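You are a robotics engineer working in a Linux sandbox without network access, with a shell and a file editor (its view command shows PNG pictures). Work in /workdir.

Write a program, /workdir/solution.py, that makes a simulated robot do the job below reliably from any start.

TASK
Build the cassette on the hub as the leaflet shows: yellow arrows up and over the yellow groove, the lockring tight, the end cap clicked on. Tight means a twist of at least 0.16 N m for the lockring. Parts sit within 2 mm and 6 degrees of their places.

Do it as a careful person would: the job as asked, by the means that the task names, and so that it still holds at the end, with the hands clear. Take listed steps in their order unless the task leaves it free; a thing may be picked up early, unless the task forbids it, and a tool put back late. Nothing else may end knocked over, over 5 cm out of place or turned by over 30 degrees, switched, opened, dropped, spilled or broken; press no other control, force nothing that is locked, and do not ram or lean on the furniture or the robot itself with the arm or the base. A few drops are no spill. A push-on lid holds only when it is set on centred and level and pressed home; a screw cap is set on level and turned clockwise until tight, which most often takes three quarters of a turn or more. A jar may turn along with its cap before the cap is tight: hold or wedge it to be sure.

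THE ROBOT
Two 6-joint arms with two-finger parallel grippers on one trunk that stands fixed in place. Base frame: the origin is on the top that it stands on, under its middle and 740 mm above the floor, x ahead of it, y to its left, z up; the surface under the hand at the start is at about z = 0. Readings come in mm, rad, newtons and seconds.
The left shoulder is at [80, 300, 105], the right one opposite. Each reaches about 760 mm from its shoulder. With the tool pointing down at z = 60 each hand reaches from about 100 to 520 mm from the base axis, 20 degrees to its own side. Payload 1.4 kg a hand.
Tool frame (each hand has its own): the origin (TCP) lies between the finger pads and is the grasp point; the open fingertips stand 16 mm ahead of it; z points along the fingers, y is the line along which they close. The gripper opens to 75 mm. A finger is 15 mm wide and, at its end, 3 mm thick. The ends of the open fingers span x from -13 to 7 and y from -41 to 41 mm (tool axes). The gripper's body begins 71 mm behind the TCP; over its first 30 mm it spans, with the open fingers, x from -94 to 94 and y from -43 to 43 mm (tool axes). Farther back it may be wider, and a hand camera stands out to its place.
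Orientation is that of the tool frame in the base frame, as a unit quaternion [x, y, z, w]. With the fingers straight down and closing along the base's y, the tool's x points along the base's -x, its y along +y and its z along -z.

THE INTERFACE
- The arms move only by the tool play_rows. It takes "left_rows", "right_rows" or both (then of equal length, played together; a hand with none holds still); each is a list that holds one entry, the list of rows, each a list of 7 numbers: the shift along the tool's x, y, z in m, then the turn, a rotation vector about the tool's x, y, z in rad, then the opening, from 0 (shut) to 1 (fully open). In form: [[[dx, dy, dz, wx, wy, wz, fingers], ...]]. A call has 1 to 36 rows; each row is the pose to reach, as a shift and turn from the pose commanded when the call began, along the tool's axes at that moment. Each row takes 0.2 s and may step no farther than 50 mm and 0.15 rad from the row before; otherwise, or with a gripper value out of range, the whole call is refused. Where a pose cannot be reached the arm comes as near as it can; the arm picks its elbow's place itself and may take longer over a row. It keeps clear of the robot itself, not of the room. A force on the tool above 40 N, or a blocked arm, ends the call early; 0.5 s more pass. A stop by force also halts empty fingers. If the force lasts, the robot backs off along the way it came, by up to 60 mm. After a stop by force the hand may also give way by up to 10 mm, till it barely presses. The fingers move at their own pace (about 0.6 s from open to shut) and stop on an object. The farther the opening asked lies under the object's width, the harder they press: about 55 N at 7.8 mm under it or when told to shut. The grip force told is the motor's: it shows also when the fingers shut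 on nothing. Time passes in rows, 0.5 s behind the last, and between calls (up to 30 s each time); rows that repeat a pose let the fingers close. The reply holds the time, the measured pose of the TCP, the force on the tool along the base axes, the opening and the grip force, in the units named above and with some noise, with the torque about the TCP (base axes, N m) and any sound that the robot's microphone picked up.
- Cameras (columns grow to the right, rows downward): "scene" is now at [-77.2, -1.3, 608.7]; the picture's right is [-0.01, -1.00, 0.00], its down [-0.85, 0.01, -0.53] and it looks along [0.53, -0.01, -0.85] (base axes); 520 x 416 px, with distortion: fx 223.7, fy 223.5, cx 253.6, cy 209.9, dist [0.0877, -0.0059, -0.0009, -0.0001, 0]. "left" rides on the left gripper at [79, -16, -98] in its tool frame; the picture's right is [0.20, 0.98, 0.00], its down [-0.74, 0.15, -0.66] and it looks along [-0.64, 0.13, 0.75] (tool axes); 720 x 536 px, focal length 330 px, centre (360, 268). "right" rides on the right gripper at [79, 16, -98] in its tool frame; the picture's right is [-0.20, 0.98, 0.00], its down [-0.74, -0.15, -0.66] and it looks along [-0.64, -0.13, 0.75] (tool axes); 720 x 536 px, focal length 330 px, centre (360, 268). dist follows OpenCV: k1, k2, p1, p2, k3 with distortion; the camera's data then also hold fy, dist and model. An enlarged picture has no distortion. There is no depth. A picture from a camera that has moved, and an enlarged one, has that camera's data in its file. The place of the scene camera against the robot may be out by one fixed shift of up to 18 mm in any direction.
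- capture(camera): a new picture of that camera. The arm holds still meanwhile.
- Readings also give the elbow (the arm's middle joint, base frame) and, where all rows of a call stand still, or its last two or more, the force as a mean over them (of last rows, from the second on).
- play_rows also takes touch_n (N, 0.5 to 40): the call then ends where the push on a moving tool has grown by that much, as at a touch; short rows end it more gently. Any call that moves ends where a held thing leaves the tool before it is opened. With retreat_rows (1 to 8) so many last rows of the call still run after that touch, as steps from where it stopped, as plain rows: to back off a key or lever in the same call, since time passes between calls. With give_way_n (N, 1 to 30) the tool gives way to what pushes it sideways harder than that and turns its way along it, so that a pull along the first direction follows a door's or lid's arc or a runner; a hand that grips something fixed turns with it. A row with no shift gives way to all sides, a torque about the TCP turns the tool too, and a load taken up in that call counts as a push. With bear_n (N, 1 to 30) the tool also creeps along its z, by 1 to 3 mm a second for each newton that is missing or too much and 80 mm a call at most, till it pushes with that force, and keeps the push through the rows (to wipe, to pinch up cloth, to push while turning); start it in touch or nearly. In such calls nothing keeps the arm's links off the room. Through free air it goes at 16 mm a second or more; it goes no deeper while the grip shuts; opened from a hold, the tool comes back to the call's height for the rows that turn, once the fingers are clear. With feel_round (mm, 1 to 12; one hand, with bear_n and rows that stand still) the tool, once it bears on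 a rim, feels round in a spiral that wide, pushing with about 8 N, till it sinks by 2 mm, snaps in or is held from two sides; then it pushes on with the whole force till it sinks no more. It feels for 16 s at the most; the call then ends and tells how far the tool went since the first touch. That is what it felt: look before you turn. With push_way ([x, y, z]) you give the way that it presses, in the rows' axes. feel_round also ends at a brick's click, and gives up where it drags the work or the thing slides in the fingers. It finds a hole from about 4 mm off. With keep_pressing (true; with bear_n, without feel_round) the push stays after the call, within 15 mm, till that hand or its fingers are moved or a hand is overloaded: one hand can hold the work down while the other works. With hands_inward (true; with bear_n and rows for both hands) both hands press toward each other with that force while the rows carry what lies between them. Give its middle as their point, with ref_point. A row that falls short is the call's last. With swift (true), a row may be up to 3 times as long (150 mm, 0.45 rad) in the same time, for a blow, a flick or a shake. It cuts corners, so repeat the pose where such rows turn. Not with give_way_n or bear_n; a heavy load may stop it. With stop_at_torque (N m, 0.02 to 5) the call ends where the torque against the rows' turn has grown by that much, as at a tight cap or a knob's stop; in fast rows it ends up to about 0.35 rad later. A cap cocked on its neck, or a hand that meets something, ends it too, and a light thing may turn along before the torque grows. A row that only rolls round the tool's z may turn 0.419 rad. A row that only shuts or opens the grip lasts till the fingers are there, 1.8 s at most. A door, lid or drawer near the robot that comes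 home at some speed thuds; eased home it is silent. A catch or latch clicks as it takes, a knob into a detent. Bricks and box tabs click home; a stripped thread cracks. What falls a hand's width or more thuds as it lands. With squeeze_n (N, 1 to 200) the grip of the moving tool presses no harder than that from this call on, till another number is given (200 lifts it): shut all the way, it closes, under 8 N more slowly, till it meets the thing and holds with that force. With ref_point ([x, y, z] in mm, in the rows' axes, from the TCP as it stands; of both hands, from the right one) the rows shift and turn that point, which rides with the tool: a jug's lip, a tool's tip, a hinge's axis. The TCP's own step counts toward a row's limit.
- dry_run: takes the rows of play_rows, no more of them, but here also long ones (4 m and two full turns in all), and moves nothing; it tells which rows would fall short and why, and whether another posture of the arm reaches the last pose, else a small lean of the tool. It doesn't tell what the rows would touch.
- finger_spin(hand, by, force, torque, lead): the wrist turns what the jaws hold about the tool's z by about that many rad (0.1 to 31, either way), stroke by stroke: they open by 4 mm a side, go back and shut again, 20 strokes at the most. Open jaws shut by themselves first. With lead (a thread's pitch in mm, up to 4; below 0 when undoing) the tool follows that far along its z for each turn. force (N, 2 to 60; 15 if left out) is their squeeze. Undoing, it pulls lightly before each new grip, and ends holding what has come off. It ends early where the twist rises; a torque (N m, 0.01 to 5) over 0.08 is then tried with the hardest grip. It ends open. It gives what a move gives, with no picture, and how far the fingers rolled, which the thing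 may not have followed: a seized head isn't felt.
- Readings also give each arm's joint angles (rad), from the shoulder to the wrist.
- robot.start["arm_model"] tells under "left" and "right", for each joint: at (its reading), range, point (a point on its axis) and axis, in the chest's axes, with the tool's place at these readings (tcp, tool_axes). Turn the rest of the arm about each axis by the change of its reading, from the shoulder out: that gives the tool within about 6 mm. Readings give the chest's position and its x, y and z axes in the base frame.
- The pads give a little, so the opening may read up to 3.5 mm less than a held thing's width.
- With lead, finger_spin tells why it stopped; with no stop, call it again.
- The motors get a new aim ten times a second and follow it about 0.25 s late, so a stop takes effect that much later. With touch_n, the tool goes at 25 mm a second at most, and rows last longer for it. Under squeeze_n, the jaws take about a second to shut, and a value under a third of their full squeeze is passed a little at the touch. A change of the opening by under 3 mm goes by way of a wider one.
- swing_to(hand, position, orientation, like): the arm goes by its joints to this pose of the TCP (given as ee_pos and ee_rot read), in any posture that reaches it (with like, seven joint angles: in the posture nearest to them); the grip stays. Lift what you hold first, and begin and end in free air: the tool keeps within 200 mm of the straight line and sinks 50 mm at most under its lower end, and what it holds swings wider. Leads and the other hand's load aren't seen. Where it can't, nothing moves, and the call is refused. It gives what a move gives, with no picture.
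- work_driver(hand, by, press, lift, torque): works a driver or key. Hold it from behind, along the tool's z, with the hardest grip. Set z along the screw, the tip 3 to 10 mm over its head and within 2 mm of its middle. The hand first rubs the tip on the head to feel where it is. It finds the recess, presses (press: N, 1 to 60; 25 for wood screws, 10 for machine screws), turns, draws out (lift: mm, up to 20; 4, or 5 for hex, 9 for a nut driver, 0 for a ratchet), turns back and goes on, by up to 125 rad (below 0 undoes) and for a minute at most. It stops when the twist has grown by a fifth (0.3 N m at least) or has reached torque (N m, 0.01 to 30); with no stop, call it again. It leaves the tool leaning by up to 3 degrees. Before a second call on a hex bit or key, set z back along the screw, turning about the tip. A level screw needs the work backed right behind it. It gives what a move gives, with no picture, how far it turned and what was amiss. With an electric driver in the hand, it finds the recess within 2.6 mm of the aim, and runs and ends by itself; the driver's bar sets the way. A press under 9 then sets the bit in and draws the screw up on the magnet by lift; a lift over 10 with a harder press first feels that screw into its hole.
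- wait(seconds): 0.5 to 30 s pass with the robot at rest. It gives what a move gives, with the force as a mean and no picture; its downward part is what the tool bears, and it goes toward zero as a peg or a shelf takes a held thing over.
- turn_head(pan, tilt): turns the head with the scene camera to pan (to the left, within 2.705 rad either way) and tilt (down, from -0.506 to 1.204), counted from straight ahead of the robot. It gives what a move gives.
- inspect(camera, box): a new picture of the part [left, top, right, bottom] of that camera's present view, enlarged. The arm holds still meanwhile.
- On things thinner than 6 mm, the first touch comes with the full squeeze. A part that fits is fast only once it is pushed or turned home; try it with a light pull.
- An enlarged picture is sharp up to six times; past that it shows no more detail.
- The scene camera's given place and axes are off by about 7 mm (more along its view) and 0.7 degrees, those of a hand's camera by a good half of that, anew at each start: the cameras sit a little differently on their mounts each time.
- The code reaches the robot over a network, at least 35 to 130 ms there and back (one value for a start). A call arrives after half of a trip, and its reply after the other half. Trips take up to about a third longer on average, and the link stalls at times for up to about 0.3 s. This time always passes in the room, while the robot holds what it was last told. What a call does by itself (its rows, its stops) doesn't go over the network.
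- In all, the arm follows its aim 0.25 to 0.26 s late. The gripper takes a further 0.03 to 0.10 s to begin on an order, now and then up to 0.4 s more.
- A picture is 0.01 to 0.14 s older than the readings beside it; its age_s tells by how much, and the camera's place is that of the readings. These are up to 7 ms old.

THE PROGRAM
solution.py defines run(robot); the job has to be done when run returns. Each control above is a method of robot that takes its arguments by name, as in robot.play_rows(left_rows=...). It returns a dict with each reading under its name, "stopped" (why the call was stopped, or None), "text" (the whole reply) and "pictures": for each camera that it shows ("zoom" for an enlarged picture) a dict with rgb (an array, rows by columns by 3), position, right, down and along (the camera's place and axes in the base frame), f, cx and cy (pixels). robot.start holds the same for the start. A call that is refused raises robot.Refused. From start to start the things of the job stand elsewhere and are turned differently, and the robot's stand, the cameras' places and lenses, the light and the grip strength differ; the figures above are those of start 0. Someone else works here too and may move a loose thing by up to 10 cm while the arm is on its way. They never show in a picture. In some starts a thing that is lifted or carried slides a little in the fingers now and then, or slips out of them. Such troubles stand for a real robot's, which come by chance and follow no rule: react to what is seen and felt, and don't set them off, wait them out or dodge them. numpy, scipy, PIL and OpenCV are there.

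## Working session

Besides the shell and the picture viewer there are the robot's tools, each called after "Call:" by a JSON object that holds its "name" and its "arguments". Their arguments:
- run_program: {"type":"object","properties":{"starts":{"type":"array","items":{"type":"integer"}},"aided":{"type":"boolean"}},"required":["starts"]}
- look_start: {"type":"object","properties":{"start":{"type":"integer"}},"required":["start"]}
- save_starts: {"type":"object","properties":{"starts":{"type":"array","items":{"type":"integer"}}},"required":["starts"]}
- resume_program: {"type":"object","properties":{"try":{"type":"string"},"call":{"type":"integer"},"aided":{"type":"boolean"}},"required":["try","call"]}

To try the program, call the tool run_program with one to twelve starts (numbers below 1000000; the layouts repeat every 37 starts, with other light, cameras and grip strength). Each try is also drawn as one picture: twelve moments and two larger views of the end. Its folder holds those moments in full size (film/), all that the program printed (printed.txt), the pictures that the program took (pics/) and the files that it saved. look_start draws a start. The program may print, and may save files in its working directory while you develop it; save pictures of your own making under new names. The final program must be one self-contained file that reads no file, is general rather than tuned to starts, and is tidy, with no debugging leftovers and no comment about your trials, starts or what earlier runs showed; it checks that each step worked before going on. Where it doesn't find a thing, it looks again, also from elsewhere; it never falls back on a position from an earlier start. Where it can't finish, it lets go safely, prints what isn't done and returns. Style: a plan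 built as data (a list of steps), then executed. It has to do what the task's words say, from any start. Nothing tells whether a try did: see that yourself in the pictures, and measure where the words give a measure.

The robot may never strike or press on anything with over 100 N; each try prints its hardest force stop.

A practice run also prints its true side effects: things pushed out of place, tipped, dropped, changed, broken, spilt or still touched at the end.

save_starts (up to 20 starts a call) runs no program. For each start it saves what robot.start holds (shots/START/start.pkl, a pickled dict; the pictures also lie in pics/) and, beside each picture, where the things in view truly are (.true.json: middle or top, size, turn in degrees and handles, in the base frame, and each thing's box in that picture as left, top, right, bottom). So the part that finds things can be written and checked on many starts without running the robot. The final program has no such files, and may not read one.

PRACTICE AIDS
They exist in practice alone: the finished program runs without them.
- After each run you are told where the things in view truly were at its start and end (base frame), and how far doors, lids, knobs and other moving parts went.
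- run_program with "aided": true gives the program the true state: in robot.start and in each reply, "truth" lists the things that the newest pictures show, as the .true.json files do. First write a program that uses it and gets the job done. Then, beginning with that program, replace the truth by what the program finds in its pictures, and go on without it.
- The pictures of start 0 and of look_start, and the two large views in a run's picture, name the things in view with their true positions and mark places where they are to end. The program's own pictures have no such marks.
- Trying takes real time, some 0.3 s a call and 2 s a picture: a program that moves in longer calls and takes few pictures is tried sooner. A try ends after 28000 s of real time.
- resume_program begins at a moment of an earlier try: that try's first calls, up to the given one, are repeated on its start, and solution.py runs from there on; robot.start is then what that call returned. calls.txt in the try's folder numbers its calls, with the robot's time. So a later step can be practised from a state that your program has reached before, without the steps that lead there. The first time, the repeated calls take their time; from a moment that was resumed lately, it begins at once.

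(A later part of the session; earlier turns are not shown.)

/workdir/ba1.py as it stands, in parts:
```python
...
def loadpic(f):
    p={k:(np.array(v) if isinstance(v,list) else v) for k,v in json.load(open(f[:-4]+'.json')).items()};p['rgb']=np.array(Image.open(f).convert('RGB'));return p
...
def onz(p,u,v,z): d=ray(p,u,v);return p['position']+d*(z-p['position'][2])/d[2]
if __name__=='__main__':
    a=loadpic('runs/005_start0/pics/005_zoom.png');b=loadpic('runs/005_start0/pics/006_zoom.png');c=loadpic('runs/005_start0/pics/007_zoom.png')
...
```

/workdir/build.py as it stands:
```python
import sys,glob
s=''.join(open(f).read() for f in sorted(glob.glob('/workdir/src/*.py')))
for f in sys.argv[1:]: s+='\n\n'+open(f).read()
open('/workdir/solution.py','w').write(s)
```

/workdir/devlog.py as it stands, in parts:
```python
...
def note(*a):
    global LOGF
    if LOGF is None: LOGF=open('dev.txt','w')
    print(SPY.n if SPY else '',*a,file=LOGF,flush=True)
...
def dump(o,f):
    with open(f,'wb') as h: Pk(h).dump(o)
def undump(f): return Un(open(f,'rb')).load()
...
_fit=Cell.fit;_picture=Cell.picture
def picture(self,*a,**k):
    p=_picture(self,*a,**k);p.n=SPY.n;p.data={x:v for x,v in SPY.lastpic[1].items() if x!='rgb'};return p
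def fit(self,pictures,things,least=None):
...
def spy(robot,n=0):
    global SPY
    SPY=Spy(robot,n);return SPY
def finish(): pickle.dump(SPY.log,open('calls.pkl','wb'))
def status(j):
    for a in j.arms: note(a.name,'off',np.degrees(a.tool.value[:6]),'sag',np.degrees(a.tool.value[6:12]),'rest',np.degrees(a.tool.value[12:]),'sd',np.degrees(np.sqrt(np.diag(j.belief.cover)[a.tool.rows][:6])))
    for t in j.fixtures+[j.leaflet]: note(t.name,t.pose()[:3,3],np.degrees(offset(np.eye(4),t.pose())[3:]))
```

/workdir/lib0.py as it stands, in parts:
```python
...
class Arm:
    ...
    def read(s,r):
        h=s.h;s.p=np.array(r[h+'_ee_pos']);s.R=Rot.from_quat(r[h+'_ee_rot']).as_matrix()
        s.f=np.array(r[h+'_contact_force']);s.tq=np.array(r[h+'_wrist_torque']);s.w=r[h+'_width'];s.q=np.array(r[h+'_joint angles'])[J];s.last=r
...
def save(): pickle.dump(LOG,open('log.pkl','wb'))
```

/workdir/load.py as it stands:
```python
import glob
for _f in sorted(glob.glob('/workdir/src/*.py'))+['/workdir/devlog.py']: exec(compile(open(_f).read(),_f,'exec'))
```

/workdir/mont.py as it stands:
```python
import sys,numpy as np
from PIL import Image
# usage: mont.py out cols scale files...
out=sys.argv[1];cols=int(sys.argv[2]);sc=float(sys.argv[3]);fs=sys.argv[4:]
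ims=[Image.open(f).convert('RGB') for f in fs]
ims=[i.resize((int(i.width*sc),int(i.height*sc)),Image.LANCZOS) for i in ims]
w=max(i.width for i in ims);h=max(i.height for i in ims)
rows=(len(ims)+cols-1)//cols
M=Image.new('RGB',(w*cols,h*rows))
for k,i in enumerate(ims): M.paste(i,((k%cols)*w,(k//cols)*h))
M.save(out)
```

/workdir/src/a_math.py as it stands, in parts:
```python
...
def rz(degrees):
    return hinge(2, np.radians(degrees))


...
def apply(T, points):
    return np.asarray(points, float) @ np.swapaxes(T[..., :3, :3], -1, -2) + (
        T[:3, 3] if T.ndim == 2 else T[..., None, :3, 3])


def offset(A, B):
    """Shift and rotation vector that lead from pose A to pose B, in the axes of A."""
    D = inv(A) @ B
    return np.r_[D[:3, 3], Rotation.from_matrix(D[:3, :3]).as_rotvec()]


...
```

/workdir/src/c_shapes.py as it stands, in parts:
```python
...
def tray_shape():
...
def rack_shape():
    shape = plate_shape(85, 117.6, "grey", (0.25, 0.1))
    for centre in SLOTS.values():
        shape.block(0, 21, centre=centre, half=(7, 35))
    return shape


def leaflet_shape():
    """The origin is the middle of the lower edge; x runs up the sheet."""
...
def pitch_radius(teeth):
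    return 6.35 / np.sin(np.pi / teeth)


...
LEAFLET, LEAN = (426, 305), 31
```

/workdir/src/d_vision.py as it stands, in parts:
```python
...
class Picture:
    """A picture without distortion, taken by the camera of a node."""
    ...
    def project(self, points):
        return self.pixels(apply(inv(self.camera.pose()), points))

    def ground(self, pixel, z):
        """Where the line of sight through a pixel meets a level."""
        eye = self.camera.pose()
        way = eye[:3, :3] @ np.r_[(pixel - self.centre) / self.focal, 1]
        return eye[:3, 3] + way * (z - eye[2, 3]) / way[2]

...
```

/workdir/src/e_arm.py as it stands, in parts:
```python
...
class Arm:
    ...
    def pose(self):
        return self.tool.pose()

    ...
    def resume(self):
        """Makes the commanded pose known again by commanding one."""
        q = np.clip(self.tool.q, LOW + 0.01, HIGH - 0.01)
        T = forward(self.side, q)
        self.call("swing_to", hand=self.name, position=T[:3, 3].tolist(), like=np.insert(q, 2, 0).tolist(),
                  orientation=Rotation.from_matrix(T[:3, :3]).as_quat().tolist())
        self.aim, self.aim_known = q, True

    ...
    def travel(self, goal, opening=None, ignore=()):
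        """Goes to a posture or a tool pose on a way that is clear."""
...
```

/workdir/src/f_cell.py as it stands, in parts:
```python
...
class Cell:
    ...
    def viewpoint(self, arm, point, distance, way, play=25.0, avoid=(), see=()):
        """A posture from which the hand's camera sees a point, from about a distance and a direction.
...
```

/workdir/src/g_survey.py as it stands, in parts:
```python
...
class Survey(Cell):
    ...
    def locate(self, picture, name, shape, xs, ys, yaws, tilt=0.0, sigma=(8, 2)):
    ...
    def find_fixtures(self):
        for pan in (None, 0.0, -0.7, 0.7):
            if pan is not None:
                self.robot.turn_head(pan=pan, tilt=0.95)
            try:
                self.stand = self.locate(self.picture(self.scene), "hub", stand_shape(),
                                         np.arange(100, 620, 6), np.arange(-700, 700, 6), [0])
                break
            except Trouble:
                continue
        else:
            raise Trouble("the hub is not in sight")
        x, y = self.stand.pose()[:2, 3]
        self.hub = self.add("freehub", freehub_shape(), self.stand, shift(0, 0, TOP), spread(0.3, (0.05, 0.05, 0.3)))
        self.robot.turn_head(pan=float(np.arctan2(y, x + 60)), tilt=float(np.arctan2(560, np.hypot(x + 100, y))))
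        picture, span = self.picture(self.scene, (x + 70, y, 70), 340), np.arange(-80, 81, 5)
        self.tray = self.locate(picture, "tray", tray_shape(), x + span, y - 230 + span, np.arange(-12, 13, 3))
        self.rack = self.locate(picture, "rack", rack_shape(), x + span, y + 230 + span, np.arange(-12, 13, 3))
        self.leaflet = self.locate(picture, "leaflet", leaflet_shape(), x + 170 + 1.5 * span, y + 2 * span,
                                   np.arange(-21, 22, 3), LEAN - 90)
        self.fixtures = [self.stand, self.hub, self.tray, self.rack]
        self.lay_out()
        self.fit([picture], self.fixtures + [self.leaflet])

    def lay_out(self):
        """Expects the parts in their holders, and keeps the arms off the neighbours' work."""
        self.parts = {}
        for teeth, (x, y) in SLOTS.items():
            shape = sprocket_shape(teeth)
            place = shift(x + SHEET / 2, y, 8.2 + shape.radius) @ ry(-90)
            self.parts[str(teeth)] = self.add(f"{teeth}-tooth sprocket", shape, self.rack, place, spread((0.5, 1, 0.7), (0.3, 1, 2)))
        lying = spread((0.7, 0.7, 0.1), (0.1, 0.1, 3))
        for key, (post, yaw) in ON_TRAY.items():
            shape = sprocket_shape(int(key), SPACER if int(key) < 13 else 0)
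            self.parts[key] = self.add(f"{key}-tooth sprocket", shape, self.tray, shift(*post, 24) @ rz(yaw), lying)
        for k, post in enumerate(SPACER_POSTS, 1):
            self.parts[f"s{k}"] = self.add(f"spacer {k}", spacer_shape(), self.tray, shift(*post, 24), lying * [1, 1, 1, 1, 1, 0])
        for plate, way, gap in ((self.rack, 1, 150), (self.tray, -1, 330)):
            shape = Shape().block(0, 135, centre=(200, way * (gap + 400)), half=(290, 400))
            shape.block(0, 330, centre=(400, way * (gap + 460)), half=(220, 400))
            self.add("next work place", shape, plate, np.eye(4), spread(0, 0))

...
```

View /workdir/pics/m.png

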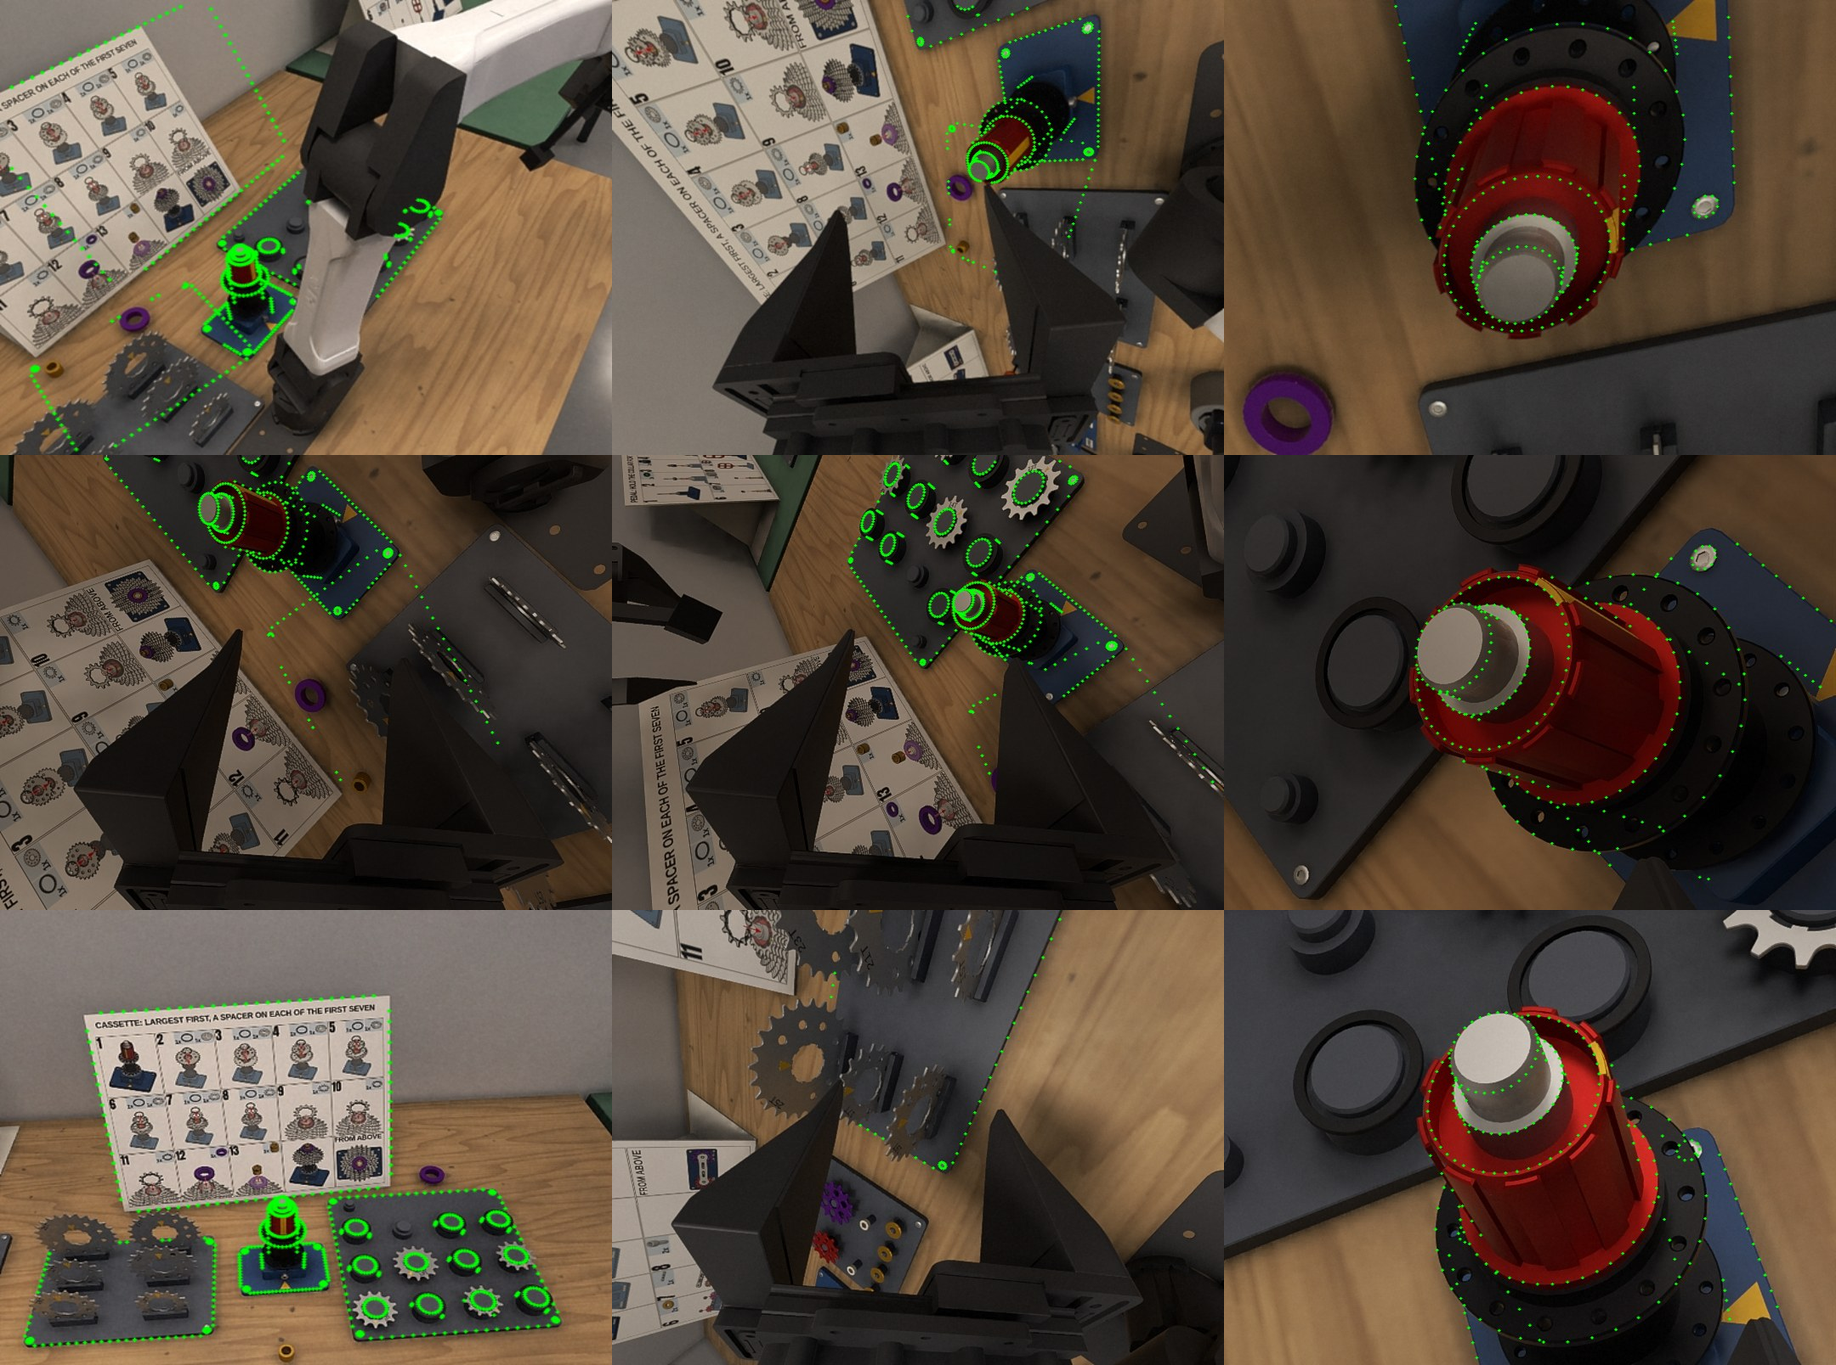

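```bash
cd /workdir; python - <<'E'
s=open('src/g_survey.py').read()
a=s.index('        picture, span = self.picture(self.scene, (x + 70');b=s.index('    def lay_out')
s=s[:a]+'''        span, yaws = np.arange(-60, 61, 4), np.arange(-12, 13, 3)
        pictures = [self.picture(self.scene, (x + dx, y + dy, z), radius)
                    for dx, dy, z, radius in ((0, -170, 20, 260), (0, 170, 20, 230), (230, 0, 130, 350))]
        self.tray = self.locate(pictures[0], "tray", tray_shape(), x + span, y - 220 + span, yaws)
        self.rack = self.locate(pictures[1], "rack", rack_shape(), x + span, y + 220 + span, yaws)
        self.leaflet = self.locate(pictures[2], "leaflet", leaflet_shape(), x + 170 + 2 * span, y + 2.5 * span,
                                   1.5 * yaws, LEAN - 90)
        self.fixtures = [self.stand, self.hub, self.tray, self.rack]
        self.lay_out()
        for picture, things in zip(pictures, ([self.tray], [self.rack], [self.leaflet])):
            self.fit([picture], [self.stand, self.hub] + things)

'''+s[b:]
open('src/g_survey.py','w').write(s)
E
cat >> devlog.py <<'E'
def resumed(robot):
    f=open('/workdir/resume.txt').read().split()[0];spy(robot,int(f.split('ck')[-1].split('.')[0]));j=undump('/workdir/runs/'+f)
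    if 'Job' in globals(): j.__class__=Job
    if 'reshape' in globals(): reshape(j)
    return j
E
echo 014_start0/ck37.pkl > resume.txt
cat > x2.py <<'E'
def run(robot):
    j=resumed(robot);A=j.right;L=j.left;S=[]
    def shot(arm,name,p,dist,way,rs,fx):
        try: arm.travel(j.viewpoint(arm,np.array(p,float),dist,way,play=10))
        except Trouble as e: note(name,e);return
        j.fit([j.picture(arm.camera)],j.fixtures)
        for r in rs:
            pic=j.picture(arm.camera,p,r);S.append((name,pic.n,pic.data,arm.camera.pose()));note(name,pic.n,arm.camera.pose()[:3,3]-p)
    try:
        P=lambda k:j.parts[k].pose()[:3,3]
        shot(A,'hubtop',j.hub.pose()[:3,3],140,(0,0,1),[20],0)
        shot(A,'hubside',j.hub.pose()[:3,3],130,(-1,-.3,.35),[20],0)
        shot(A,'14top',P('14'),150,(0,0,1),[33],0)
        shot(A,'12top',P('12'),150,(0,0,1),[30],0)
        shot(A,'12side',P('12'),160,(-.3,-1,.4),[25],0)
        shot(A,'11side',P('11'),160,(-1,0,.45),[25],0)
        shot(A,'s3side',P('s3'),160,(-1,0,.45),[25],0)
        shot(A,'ring',(528,-262,5),170,(-.3,0,1),[40],0)
        shot(A,'ring2',(528,-262,5),170,(-.5,-1,.6),[40],0)
        shot(A,'cap',(214,-18,5),150,(0,-.3,1),[30],0)
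        shot(A,'cap2',(214,-18,5),160,(0,-1,.6),[30],0)
        shot(L,'19',P('19'),150,(-1,0,.7),[45],0)
        shot(L,'25',P('25'),170,(-1,0,.9),[55],0)
        status(j);dump(j,f'ck{SPY.n}.pkl')
    finally: finish();pickle.dump(S,open('S.pkl','wb'))
E
python - <<'E'
exec(open('/workdir/load.py').read())
SPY=None
j,ps,th,_=undump('/workdir/runs/014_start0/fit/0015.pkl');j2=undump('/workdir/runs/014_start0/ck37.pkl')
n,d,cam=ps[0];d['rgb']=np.array(Image.open('/workdir/runs/014_start0/pics/015_zoom.png').convert('RGB'));print(d['rgb'].shape)
p=Picture(d,j2.scene)
for uv in((432,1175-910),(287,1351-910)): print(p.ground(np.array(uv)/[612,455]*[520,416],6))
E
python build.py devlog.py x2.py
```

```text
Traceback (most recent call last):
  File "<stdin>", line 4, in <module>
FileNotFoundError: [Errno 2] No such file or directory: '/workdir/runs/014_start0/pics/015_zoom.png'
```

```bash
cd /workdir; ls runs/014_start0/pics | tr '\n' ' '; head -20 runs/014_start0/calls.txt | cut -c1-150; du -sh runs/014_start0; df -h . | tail -1
```

```text
000_left.json 000_left.png 000_right.json 000_right.png 000_scene.json 000_scene.png 003_zoom.json 003_zoom.png 006_zoom.json 006_zoom.png 011_zoom.json 011_zoom.png 013_zoom.json 013_zoom.png 016_zoom.json 016_zoom.png 018_zoom.json 018_zoom.png 021_zoom.json 021_zoom.png 023_zoom.json 023_zoom.png 026_zoom.json 026_zoom.png 027_zoom.json 027_zoom.png 029_zoom.json 029_zoom.png 030_zoom.json 030_zoom.png 035_zoom.json 035_zoom.png 037_zoom.json 037_zoom.png 040_zoom.json 040_zoom.png 041_zoom.json 041_zoom.png 043_zoom.json 043_zoom.png 044_zoom.json 044_zoom.png 1 0.9 s swing_to
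2 4.5 s play_rows
3 4.5 s inspect
4 9.0 s play_rows
5 9.1 s inspect
6 11.6 s play_rows
7 12.4 s swing_to
8 15.8 s play_rows
9 15.9 s inspect
10 20.2 s play_rows
11 20.3 s inspect
12 22.8 s play_rows
13 22.9 s inspect
14 24.4 s turn_head
15 24.5 s inspect
16 32.3 s play_rows
17 32.4 s inspect
18 35.4 s play_rows
19 35.5 s inspect
20 38.9 s play_rows
24M	runs/014_start0
/dev/vda        252G  1.8G   80G   3% /
```

```bash
cd /workdir; python - <<'E'
s=open('devlog.py').read()
s=s.replace("if x!='rgb'};return p","if x!='rgb'};os.makedirs('raw',exist_ok=True);cv2.imwrite(f'raw/{p.n:04d}.png',p.rgb[...,::-1],[cv2.IMWRITE_PNG_COMPRESSION,1]);return p")
s+='''def loadpic(run,n,d,cam):
    d=dict(d);d['rgb']=np.array(Image.open(f'/workdir/runs/{run}/raw/{n:04d}.png').convert('RGB'));p=Picture(d,cam);p.n=n;p.data=d;return p
def loadfit(run,tag):
    j,ps,th,least=undump(f'/workdir/runs/{run}/fit/{tag}.pkl');return j,[loadpic(run,*p) for p in ps],th,least
'''
open('devlog.py','w').write(s)
exec(open('/workdir/load.py').read())
j,ps,th,_=undump('/workdir/runs/014_start0/fit/0015.pkl');j2=undump('/workdir/runs/014_start0/ck37.pkl')
n,d,cam=ps[0];d['rgb']=np.array(Image.open('/workdir/runs/014_start0/pics/018_zoom.png').convert('RGB'))
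p=Picture(d,j2.scene)
a,b=[tuple(float(x) for x in p.ground(np.array(uv)/[612,455]*[520,416],6).round()) for uv in((432,1175-910),(287,1351-910))];print(a,b)
s=open('x2.py').read().replace('(528,-262,5)',str(a)).replace('(214,-18,5)',str(b));open('x2.py','w').write(s)
E
python build.py devlog.py x2.py
```

```text
(528.0, -293.0, 6.0) (217.0, -23.0, 6.0)
```

Call:
{"name": "resume_program", "arguments": {"try": "014_start0", "call": 37}}

```text
start 0: the program ran to its end; ended at 143 s after 36 calls; force stops 0; side effects: none; picture: runs/015_start0/film.png
truly, at the start (base frame, mm): twenty-five tooth sprocket middle [387.0, 243.0, 61.0], turned 90.0 degrees; cassette spacer middle [256.0, -210.0, 25.0], turned -90.0 degrees; twenty-three tooth sprocket middle [388.0, 128.0, 57.0], turned 90.0 degrees; cassette spacer middle [256.0, -350.0, 25.0], turned -90.0 degrees; twenty-one tooth sprocket middle [333.0, 128.0, 53.0], turned 90.0 degrees; cassette spacer middle [328.0, -140.0, 25.0], turned -90.0 degrees; nineteen tooth sprocket middle [278.0, 243.0, 49.0], turned 90.0 degrees; cassette spacer middle [328.0, -280.0, 25.0], turned -90.0 degrees; seventeen tooth sprocket middle [333.0, 243.0, 44.0], turned 90.0 degrees; cassette spacer middle [400.0, -140.0, 25.0], turned -90.0 degrees; fifteen tooth sprocket middle [278.0, 128.0, 40.0], turned 90.0 degrees; cassette spacer middle [400.0, -280.0, 25.0], turned -90.0 degrees; fourteen tooth sprocket middle [328.0, -210.0, 25.0], turned -122.0 degrees; cassette spacer middle [400.0, -350.0, 25.0], turned -90.0 degrees; thirteen tooth sprocket middle [256.0, -140.0, 25.0], turned -99.0 degrees; twelve tooth sprocket middle [328.0, -350.0, 26.0], turned -76.0 degrees
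truly, at the end (base frame, mm): twenty-five tooth sprocket middle [387.0, 243.0, 61.0], turned 90.0 degrees; cassette spacer middle [256.0, -210.0, 25.0], turned -90.0 degrees; twenty-three tooth sprocket middle [388.0, 128.0, 57.0], turned 90.0 degrees; cassette spacer middle [256.0, -350.0, 25.0], turned -90.0 degrees; twenty-one tooth sprocket middle [333.0, 128.0, 53.0], turned 90.0 degrees; nineteen tooth sprocket middle [278.0, 243.0, 49.0], turned 90.0 degrees; seventeen tooth sprocket middle [333.0, 243.0, 44.0], turned 90.0 degrees; fifteen tooth sprocket middle [278.0, 128.0, 40.0], turned 90.0 degrees; thirteen tooth sprocket middle [256.0, -140.0, 25.0], turned -99.0 degrees; eleven tooth sprocket middle [256.0, -280.0, 26.0], turned -53.0 degrees; lockring middle [524.0, -287.0, 6.0], turned 161.0 degrees; axle end cap middle [209.0, -23.0, 8.0], turned 145.0 degrees; hex driver middle [418.0, 397.0, 76.0], turned -90.0 degrees; lower pulley middle [358.0, 407.0, 22.0], turned -90.0 degrees; dust shield middle [276.0, 388.0, 21.0], turned -90.0 degrees; pulley bush middle [310.0, 405.0, 23.0], turned -90.0 degrees
```

```bash
cd /workdir; cat runs/015_start0/dev.txt; head -3 runs/015_start0/calls.txt; tail -2 runs/015_start0/calls.txt; python - <<'E'
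import pickle,os
S=pickle.load(open('/workdir/runs/015_start0/S.pkl','rb'))
f=[f'runs/015_start0/raw/{s[1]:04d}.png' for s in S]
os.system('python mont.py pics/m.png 3 0.9 '+' '.join(f[:6]));os.system('python mont.py pics/m2.png 3 0.9 '+' '.join(f[6:]))
E
```

```text
39 fit ['rightx1.0'] OK hub q0.76 d2.3/0.3 freehub q0.88 d2.4/0.3 tray q0.74 d2.0/0.3 t0.4
40 hubtop 40 [  0.35  -4.62 137.4 ]
42 fit ['rightx1.0'] OK hub q0.84 d3.3/0.6 freehub q0.64 d2.5/0.6 t0.3
43 hubside 43 [-113.75  -35.58   38.69]
45 fit ['rightx1.0'] OK hub q0.74 d2.9/0.4 tray q0.78 d2.2/0.4 t0.4
46 14top 46 [ -3.82  -0.35 165.35]
48 fit ['rightx1.0'] OK tray q0.69 d2.8/0.5 t0.3
49 12top 49 [  4.13  -4.99 149.99]
51 fit ['rightx1.0'] OK hub q0.40 d0.3/0.1 tray q0.50 d0.4/0.1 rack q0.62 d0.5/0.1 t0.4
52 12side 52 [ -46.53 -151.17   60.45]
52 11side the right camera finds no free view
54 fit ['rightx1.0'] OK hub q0.43 d3.0/0.5 tray q0.54 d1.8/0.5 t0.3
55 s3side 55 [-145.01    4.02   61.99]
57 fit ['rightx1.0'] OK tray q0.74 d1.4/0.2 t0.2
58 ring 58 [-40.93   0.21 165.98]
60 fit ['rightx1.0'] OK hub q0.57 d3.2/0.5 tray q0.44 d2.0/0.5 rack q0.40 d4.7/0.5 t0.3
61 ring2 61 [ -68.93 -134.6    77.9 ]
63 fit ['rightx1.0'] OK hub q0.63 d4.1/0.9 rack q0.33 d6.0/0.9 t0.4
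64 cap 64 [  1.97 -42.87 146.4 ]
66 fit ['rightx1.0'] OK hub q0.35 d1.6/0.6 freehub q0.46 d1.6/0.6 rack q0.53 d3.4/0.6 t0.3
67 cap2 67 [   3.49 -138.72   85.38]
69 fit ['leftx1.0'] OK rack q0.65 d4.1/0.9 t0.2
70 19 70 [-132.63    2.81  101.15]
72 fit ['leftx1.0'] OK  t0.1
73 25 73 [-138.69    2.34  131.08]
73 right off [-0.72  0.17  0.    0.67  0.6   0.13] sag [ 0.   -0.03  0.11  0.21 -0.52  0.  ] rest [ 0.03  0.24  0.06 -0.01  0.26 -0.29] sd [0.13 0.21 0.63 0.26 0.13 0.23]
73 left off [ 2.75  0.71  0.1  -2.25  3.54 -1.45] sag [ 0.   -0.11  0.02 -0.24 -0.38  0.  ] rest [-0.   -0.    0.    0.02  0.02  0.01] sd [0.14 0.43 0.81 0.41 0.21 0.3 ]
73 hub [348.09 -34.6    0.55] [ 0.03  0.07 -1.07]
73 freehub [348.48 -34.68 141.69] [ 0.04  0.07 -1.07]
73 tray [ 348.06 -249.94    0.52] [ 0.03  0.07 -1.09]
73 rack [333.44 179.5    0.75] [ 0.03  0.07 -1.8 ]
73 leaflet [498.01 -12.46   0.42] [  1.24 -58.92   2.12]
1 0.9 s swing_to
2 4.5 s play_rows
3 4.5 s inspect
72 143.1 s inspect
73 143.4 s inspect
```

View /workdir/pics/m.png

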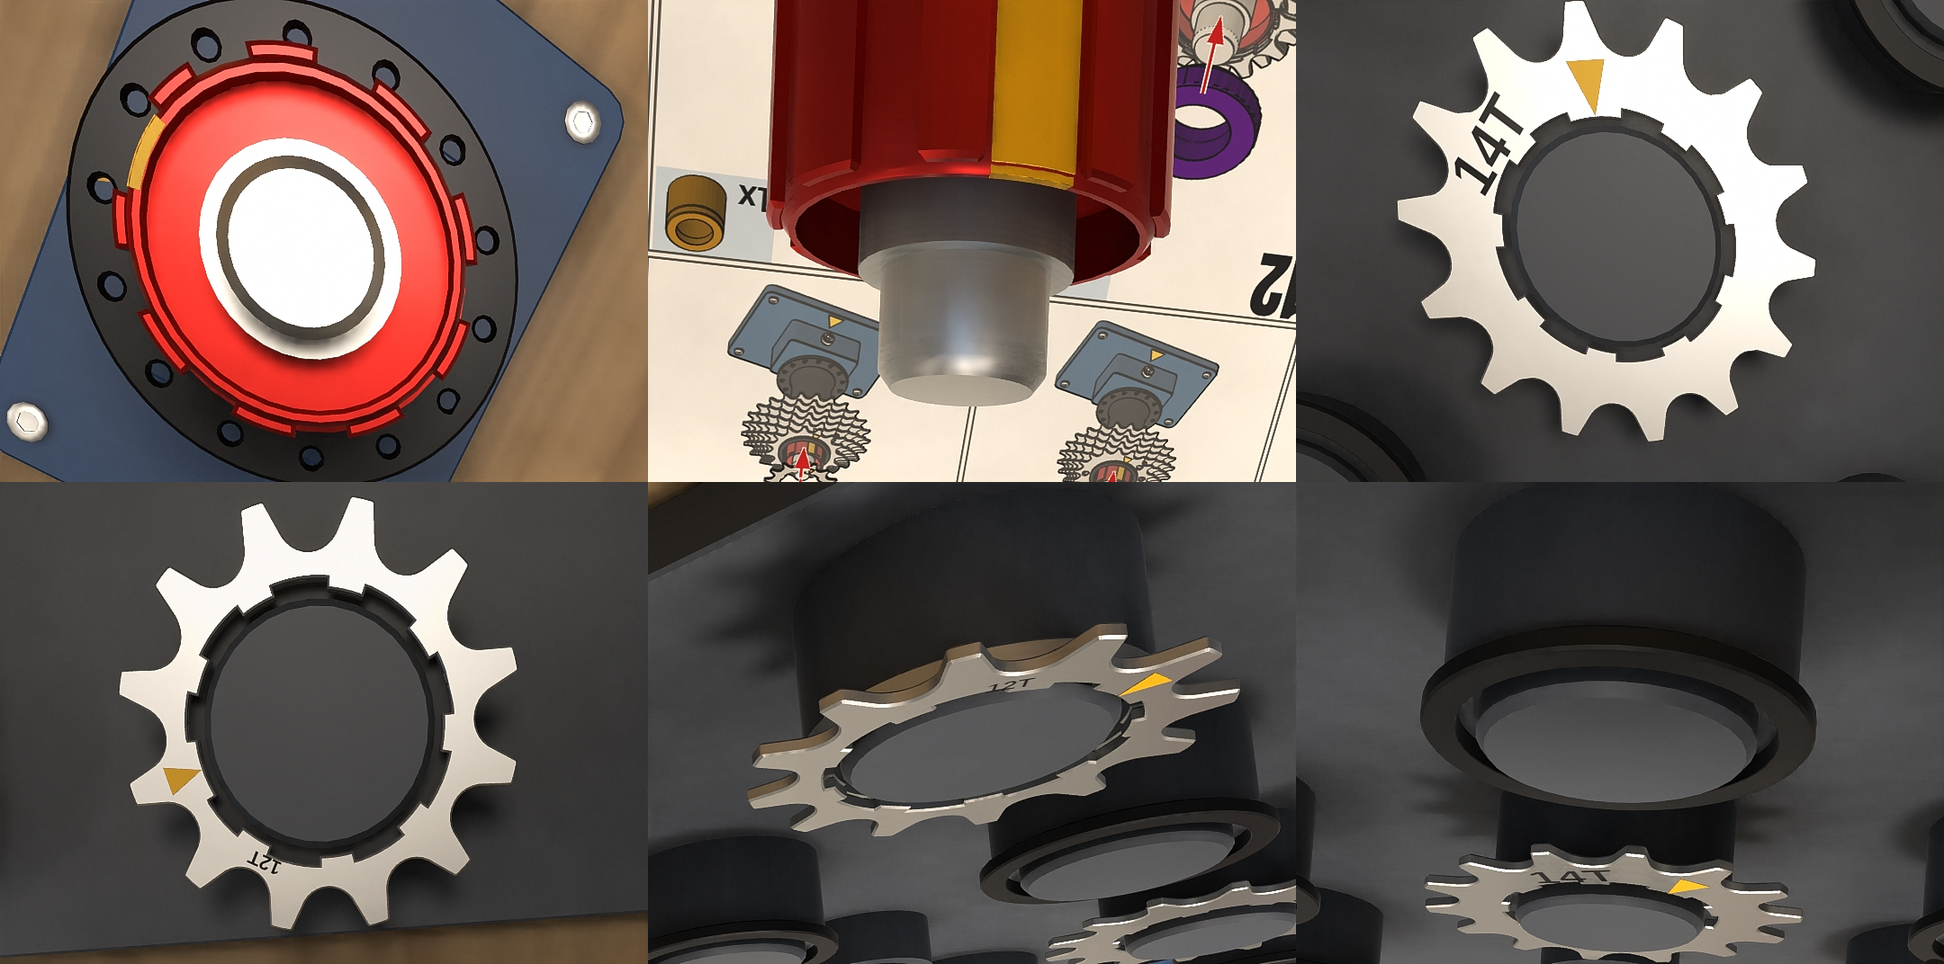

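View /workdir/pics/m2.png

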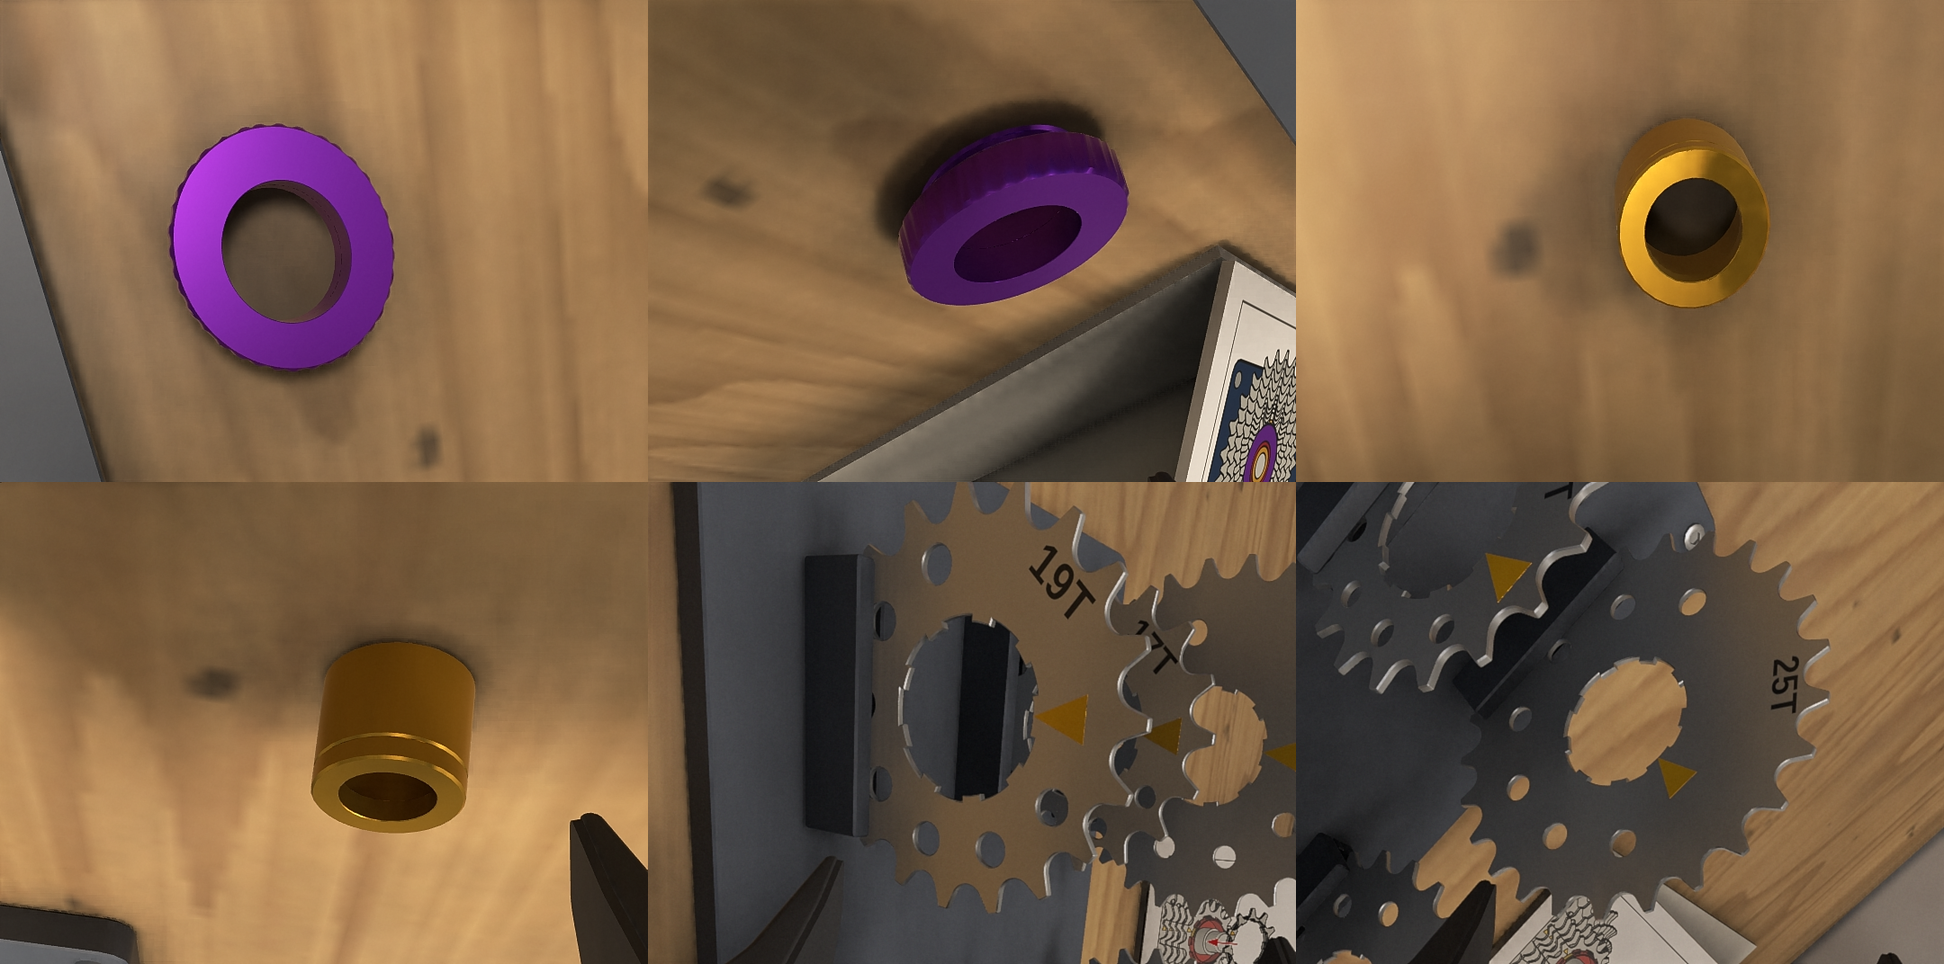

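```bash
cd /workdir; cat > g1.py <<'E'
exec(open('load.py').read())
RUN='015_start0'
S={s[0]:s for s in pickle.load(open(f'runs/{RUN}/S.pkl','rb'))}
def setup(name):
    _,n,d,T=S[name];j,ps,th,_=loadfit(RUN,f'{n-1:04d}');_fit(j,ps,th);return j,loadpic(RUN,n,d,ps[0].camera)
def polar(p,T,z,r0,r1,a0,a1,k=30,w=1800):
    A,R=np.meshgrid(np.linspace(a0,a1,w),np.arange(r1,r0,-1/k));P=np.stack([R*np.cos(np.radians(A)),R*np.sin(np.radians(A)),0*R+z],-1)
    uv=(p.project(apply(T,P.reshape(-1,3)))-.5).reshape(*R.shape,2).astype(np.float32);im=cv2.remap(p.rgb,uv,None,cv2.INTER_CUBIC)
    for r in range(int(r0)+1,int(r1)+1): y=int((r1-r)*k);im[y,::6]=(0,255,0);cv2.putText(im,str(r),(0,y),0,.4,(0,255,255))
    for a in range(a0,a1,10 if a1-a0>100 else 2): x=int((a-a0)/(a1-a0)*(w-1));im[::6,x]=(0,255,0);cv2.putText(im,str(a),(x,12),0,.35,(0,255,255))
    return im
if __name__=='__main__':
  ims=[]
  j,p=setup('hubtop');_fit(j,[p],[j.hub]);ims.append(polar(p,j.hub.pose()@rz(180),-.5,13.5,19,-180,180));ims.append(polar(p,j.hub.pose(),12,5,10,-180,180,20))
  for nm,k in(('14top','14'),('12top','12')):
    j,p=setup(nm);t=j.parts[k];_fit(j,[p],[t,j.tray]);print(j.quality[t],offset(np.eye(4),t.value),np.degrees(np.arctan2(t.value[1,0],t.value[0,0])),pitch_radius(int(k)))
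    ims.append(polar(p,t.pose(),t.shape.height,13.5,19,-180,180));ims.append(polar(p,t.pose(),t.shape.height,t.shape.radius-7,t.shape.radius+1.2,-40,40,35))
  Image.fromarray(np.vstack(ims)).save('pics/m.png')
E
python g1.py
```

```text
0.22060773712824291 [-23.97  34.97  24.01   0.    -0.     2.58] 148.00269822611605 28.53664096721183
0.2417393216196988 [ -23.93 -105.06   24.01   -0.      0.     -2.9 ] -165.98001768589663 24.534515987742335
```

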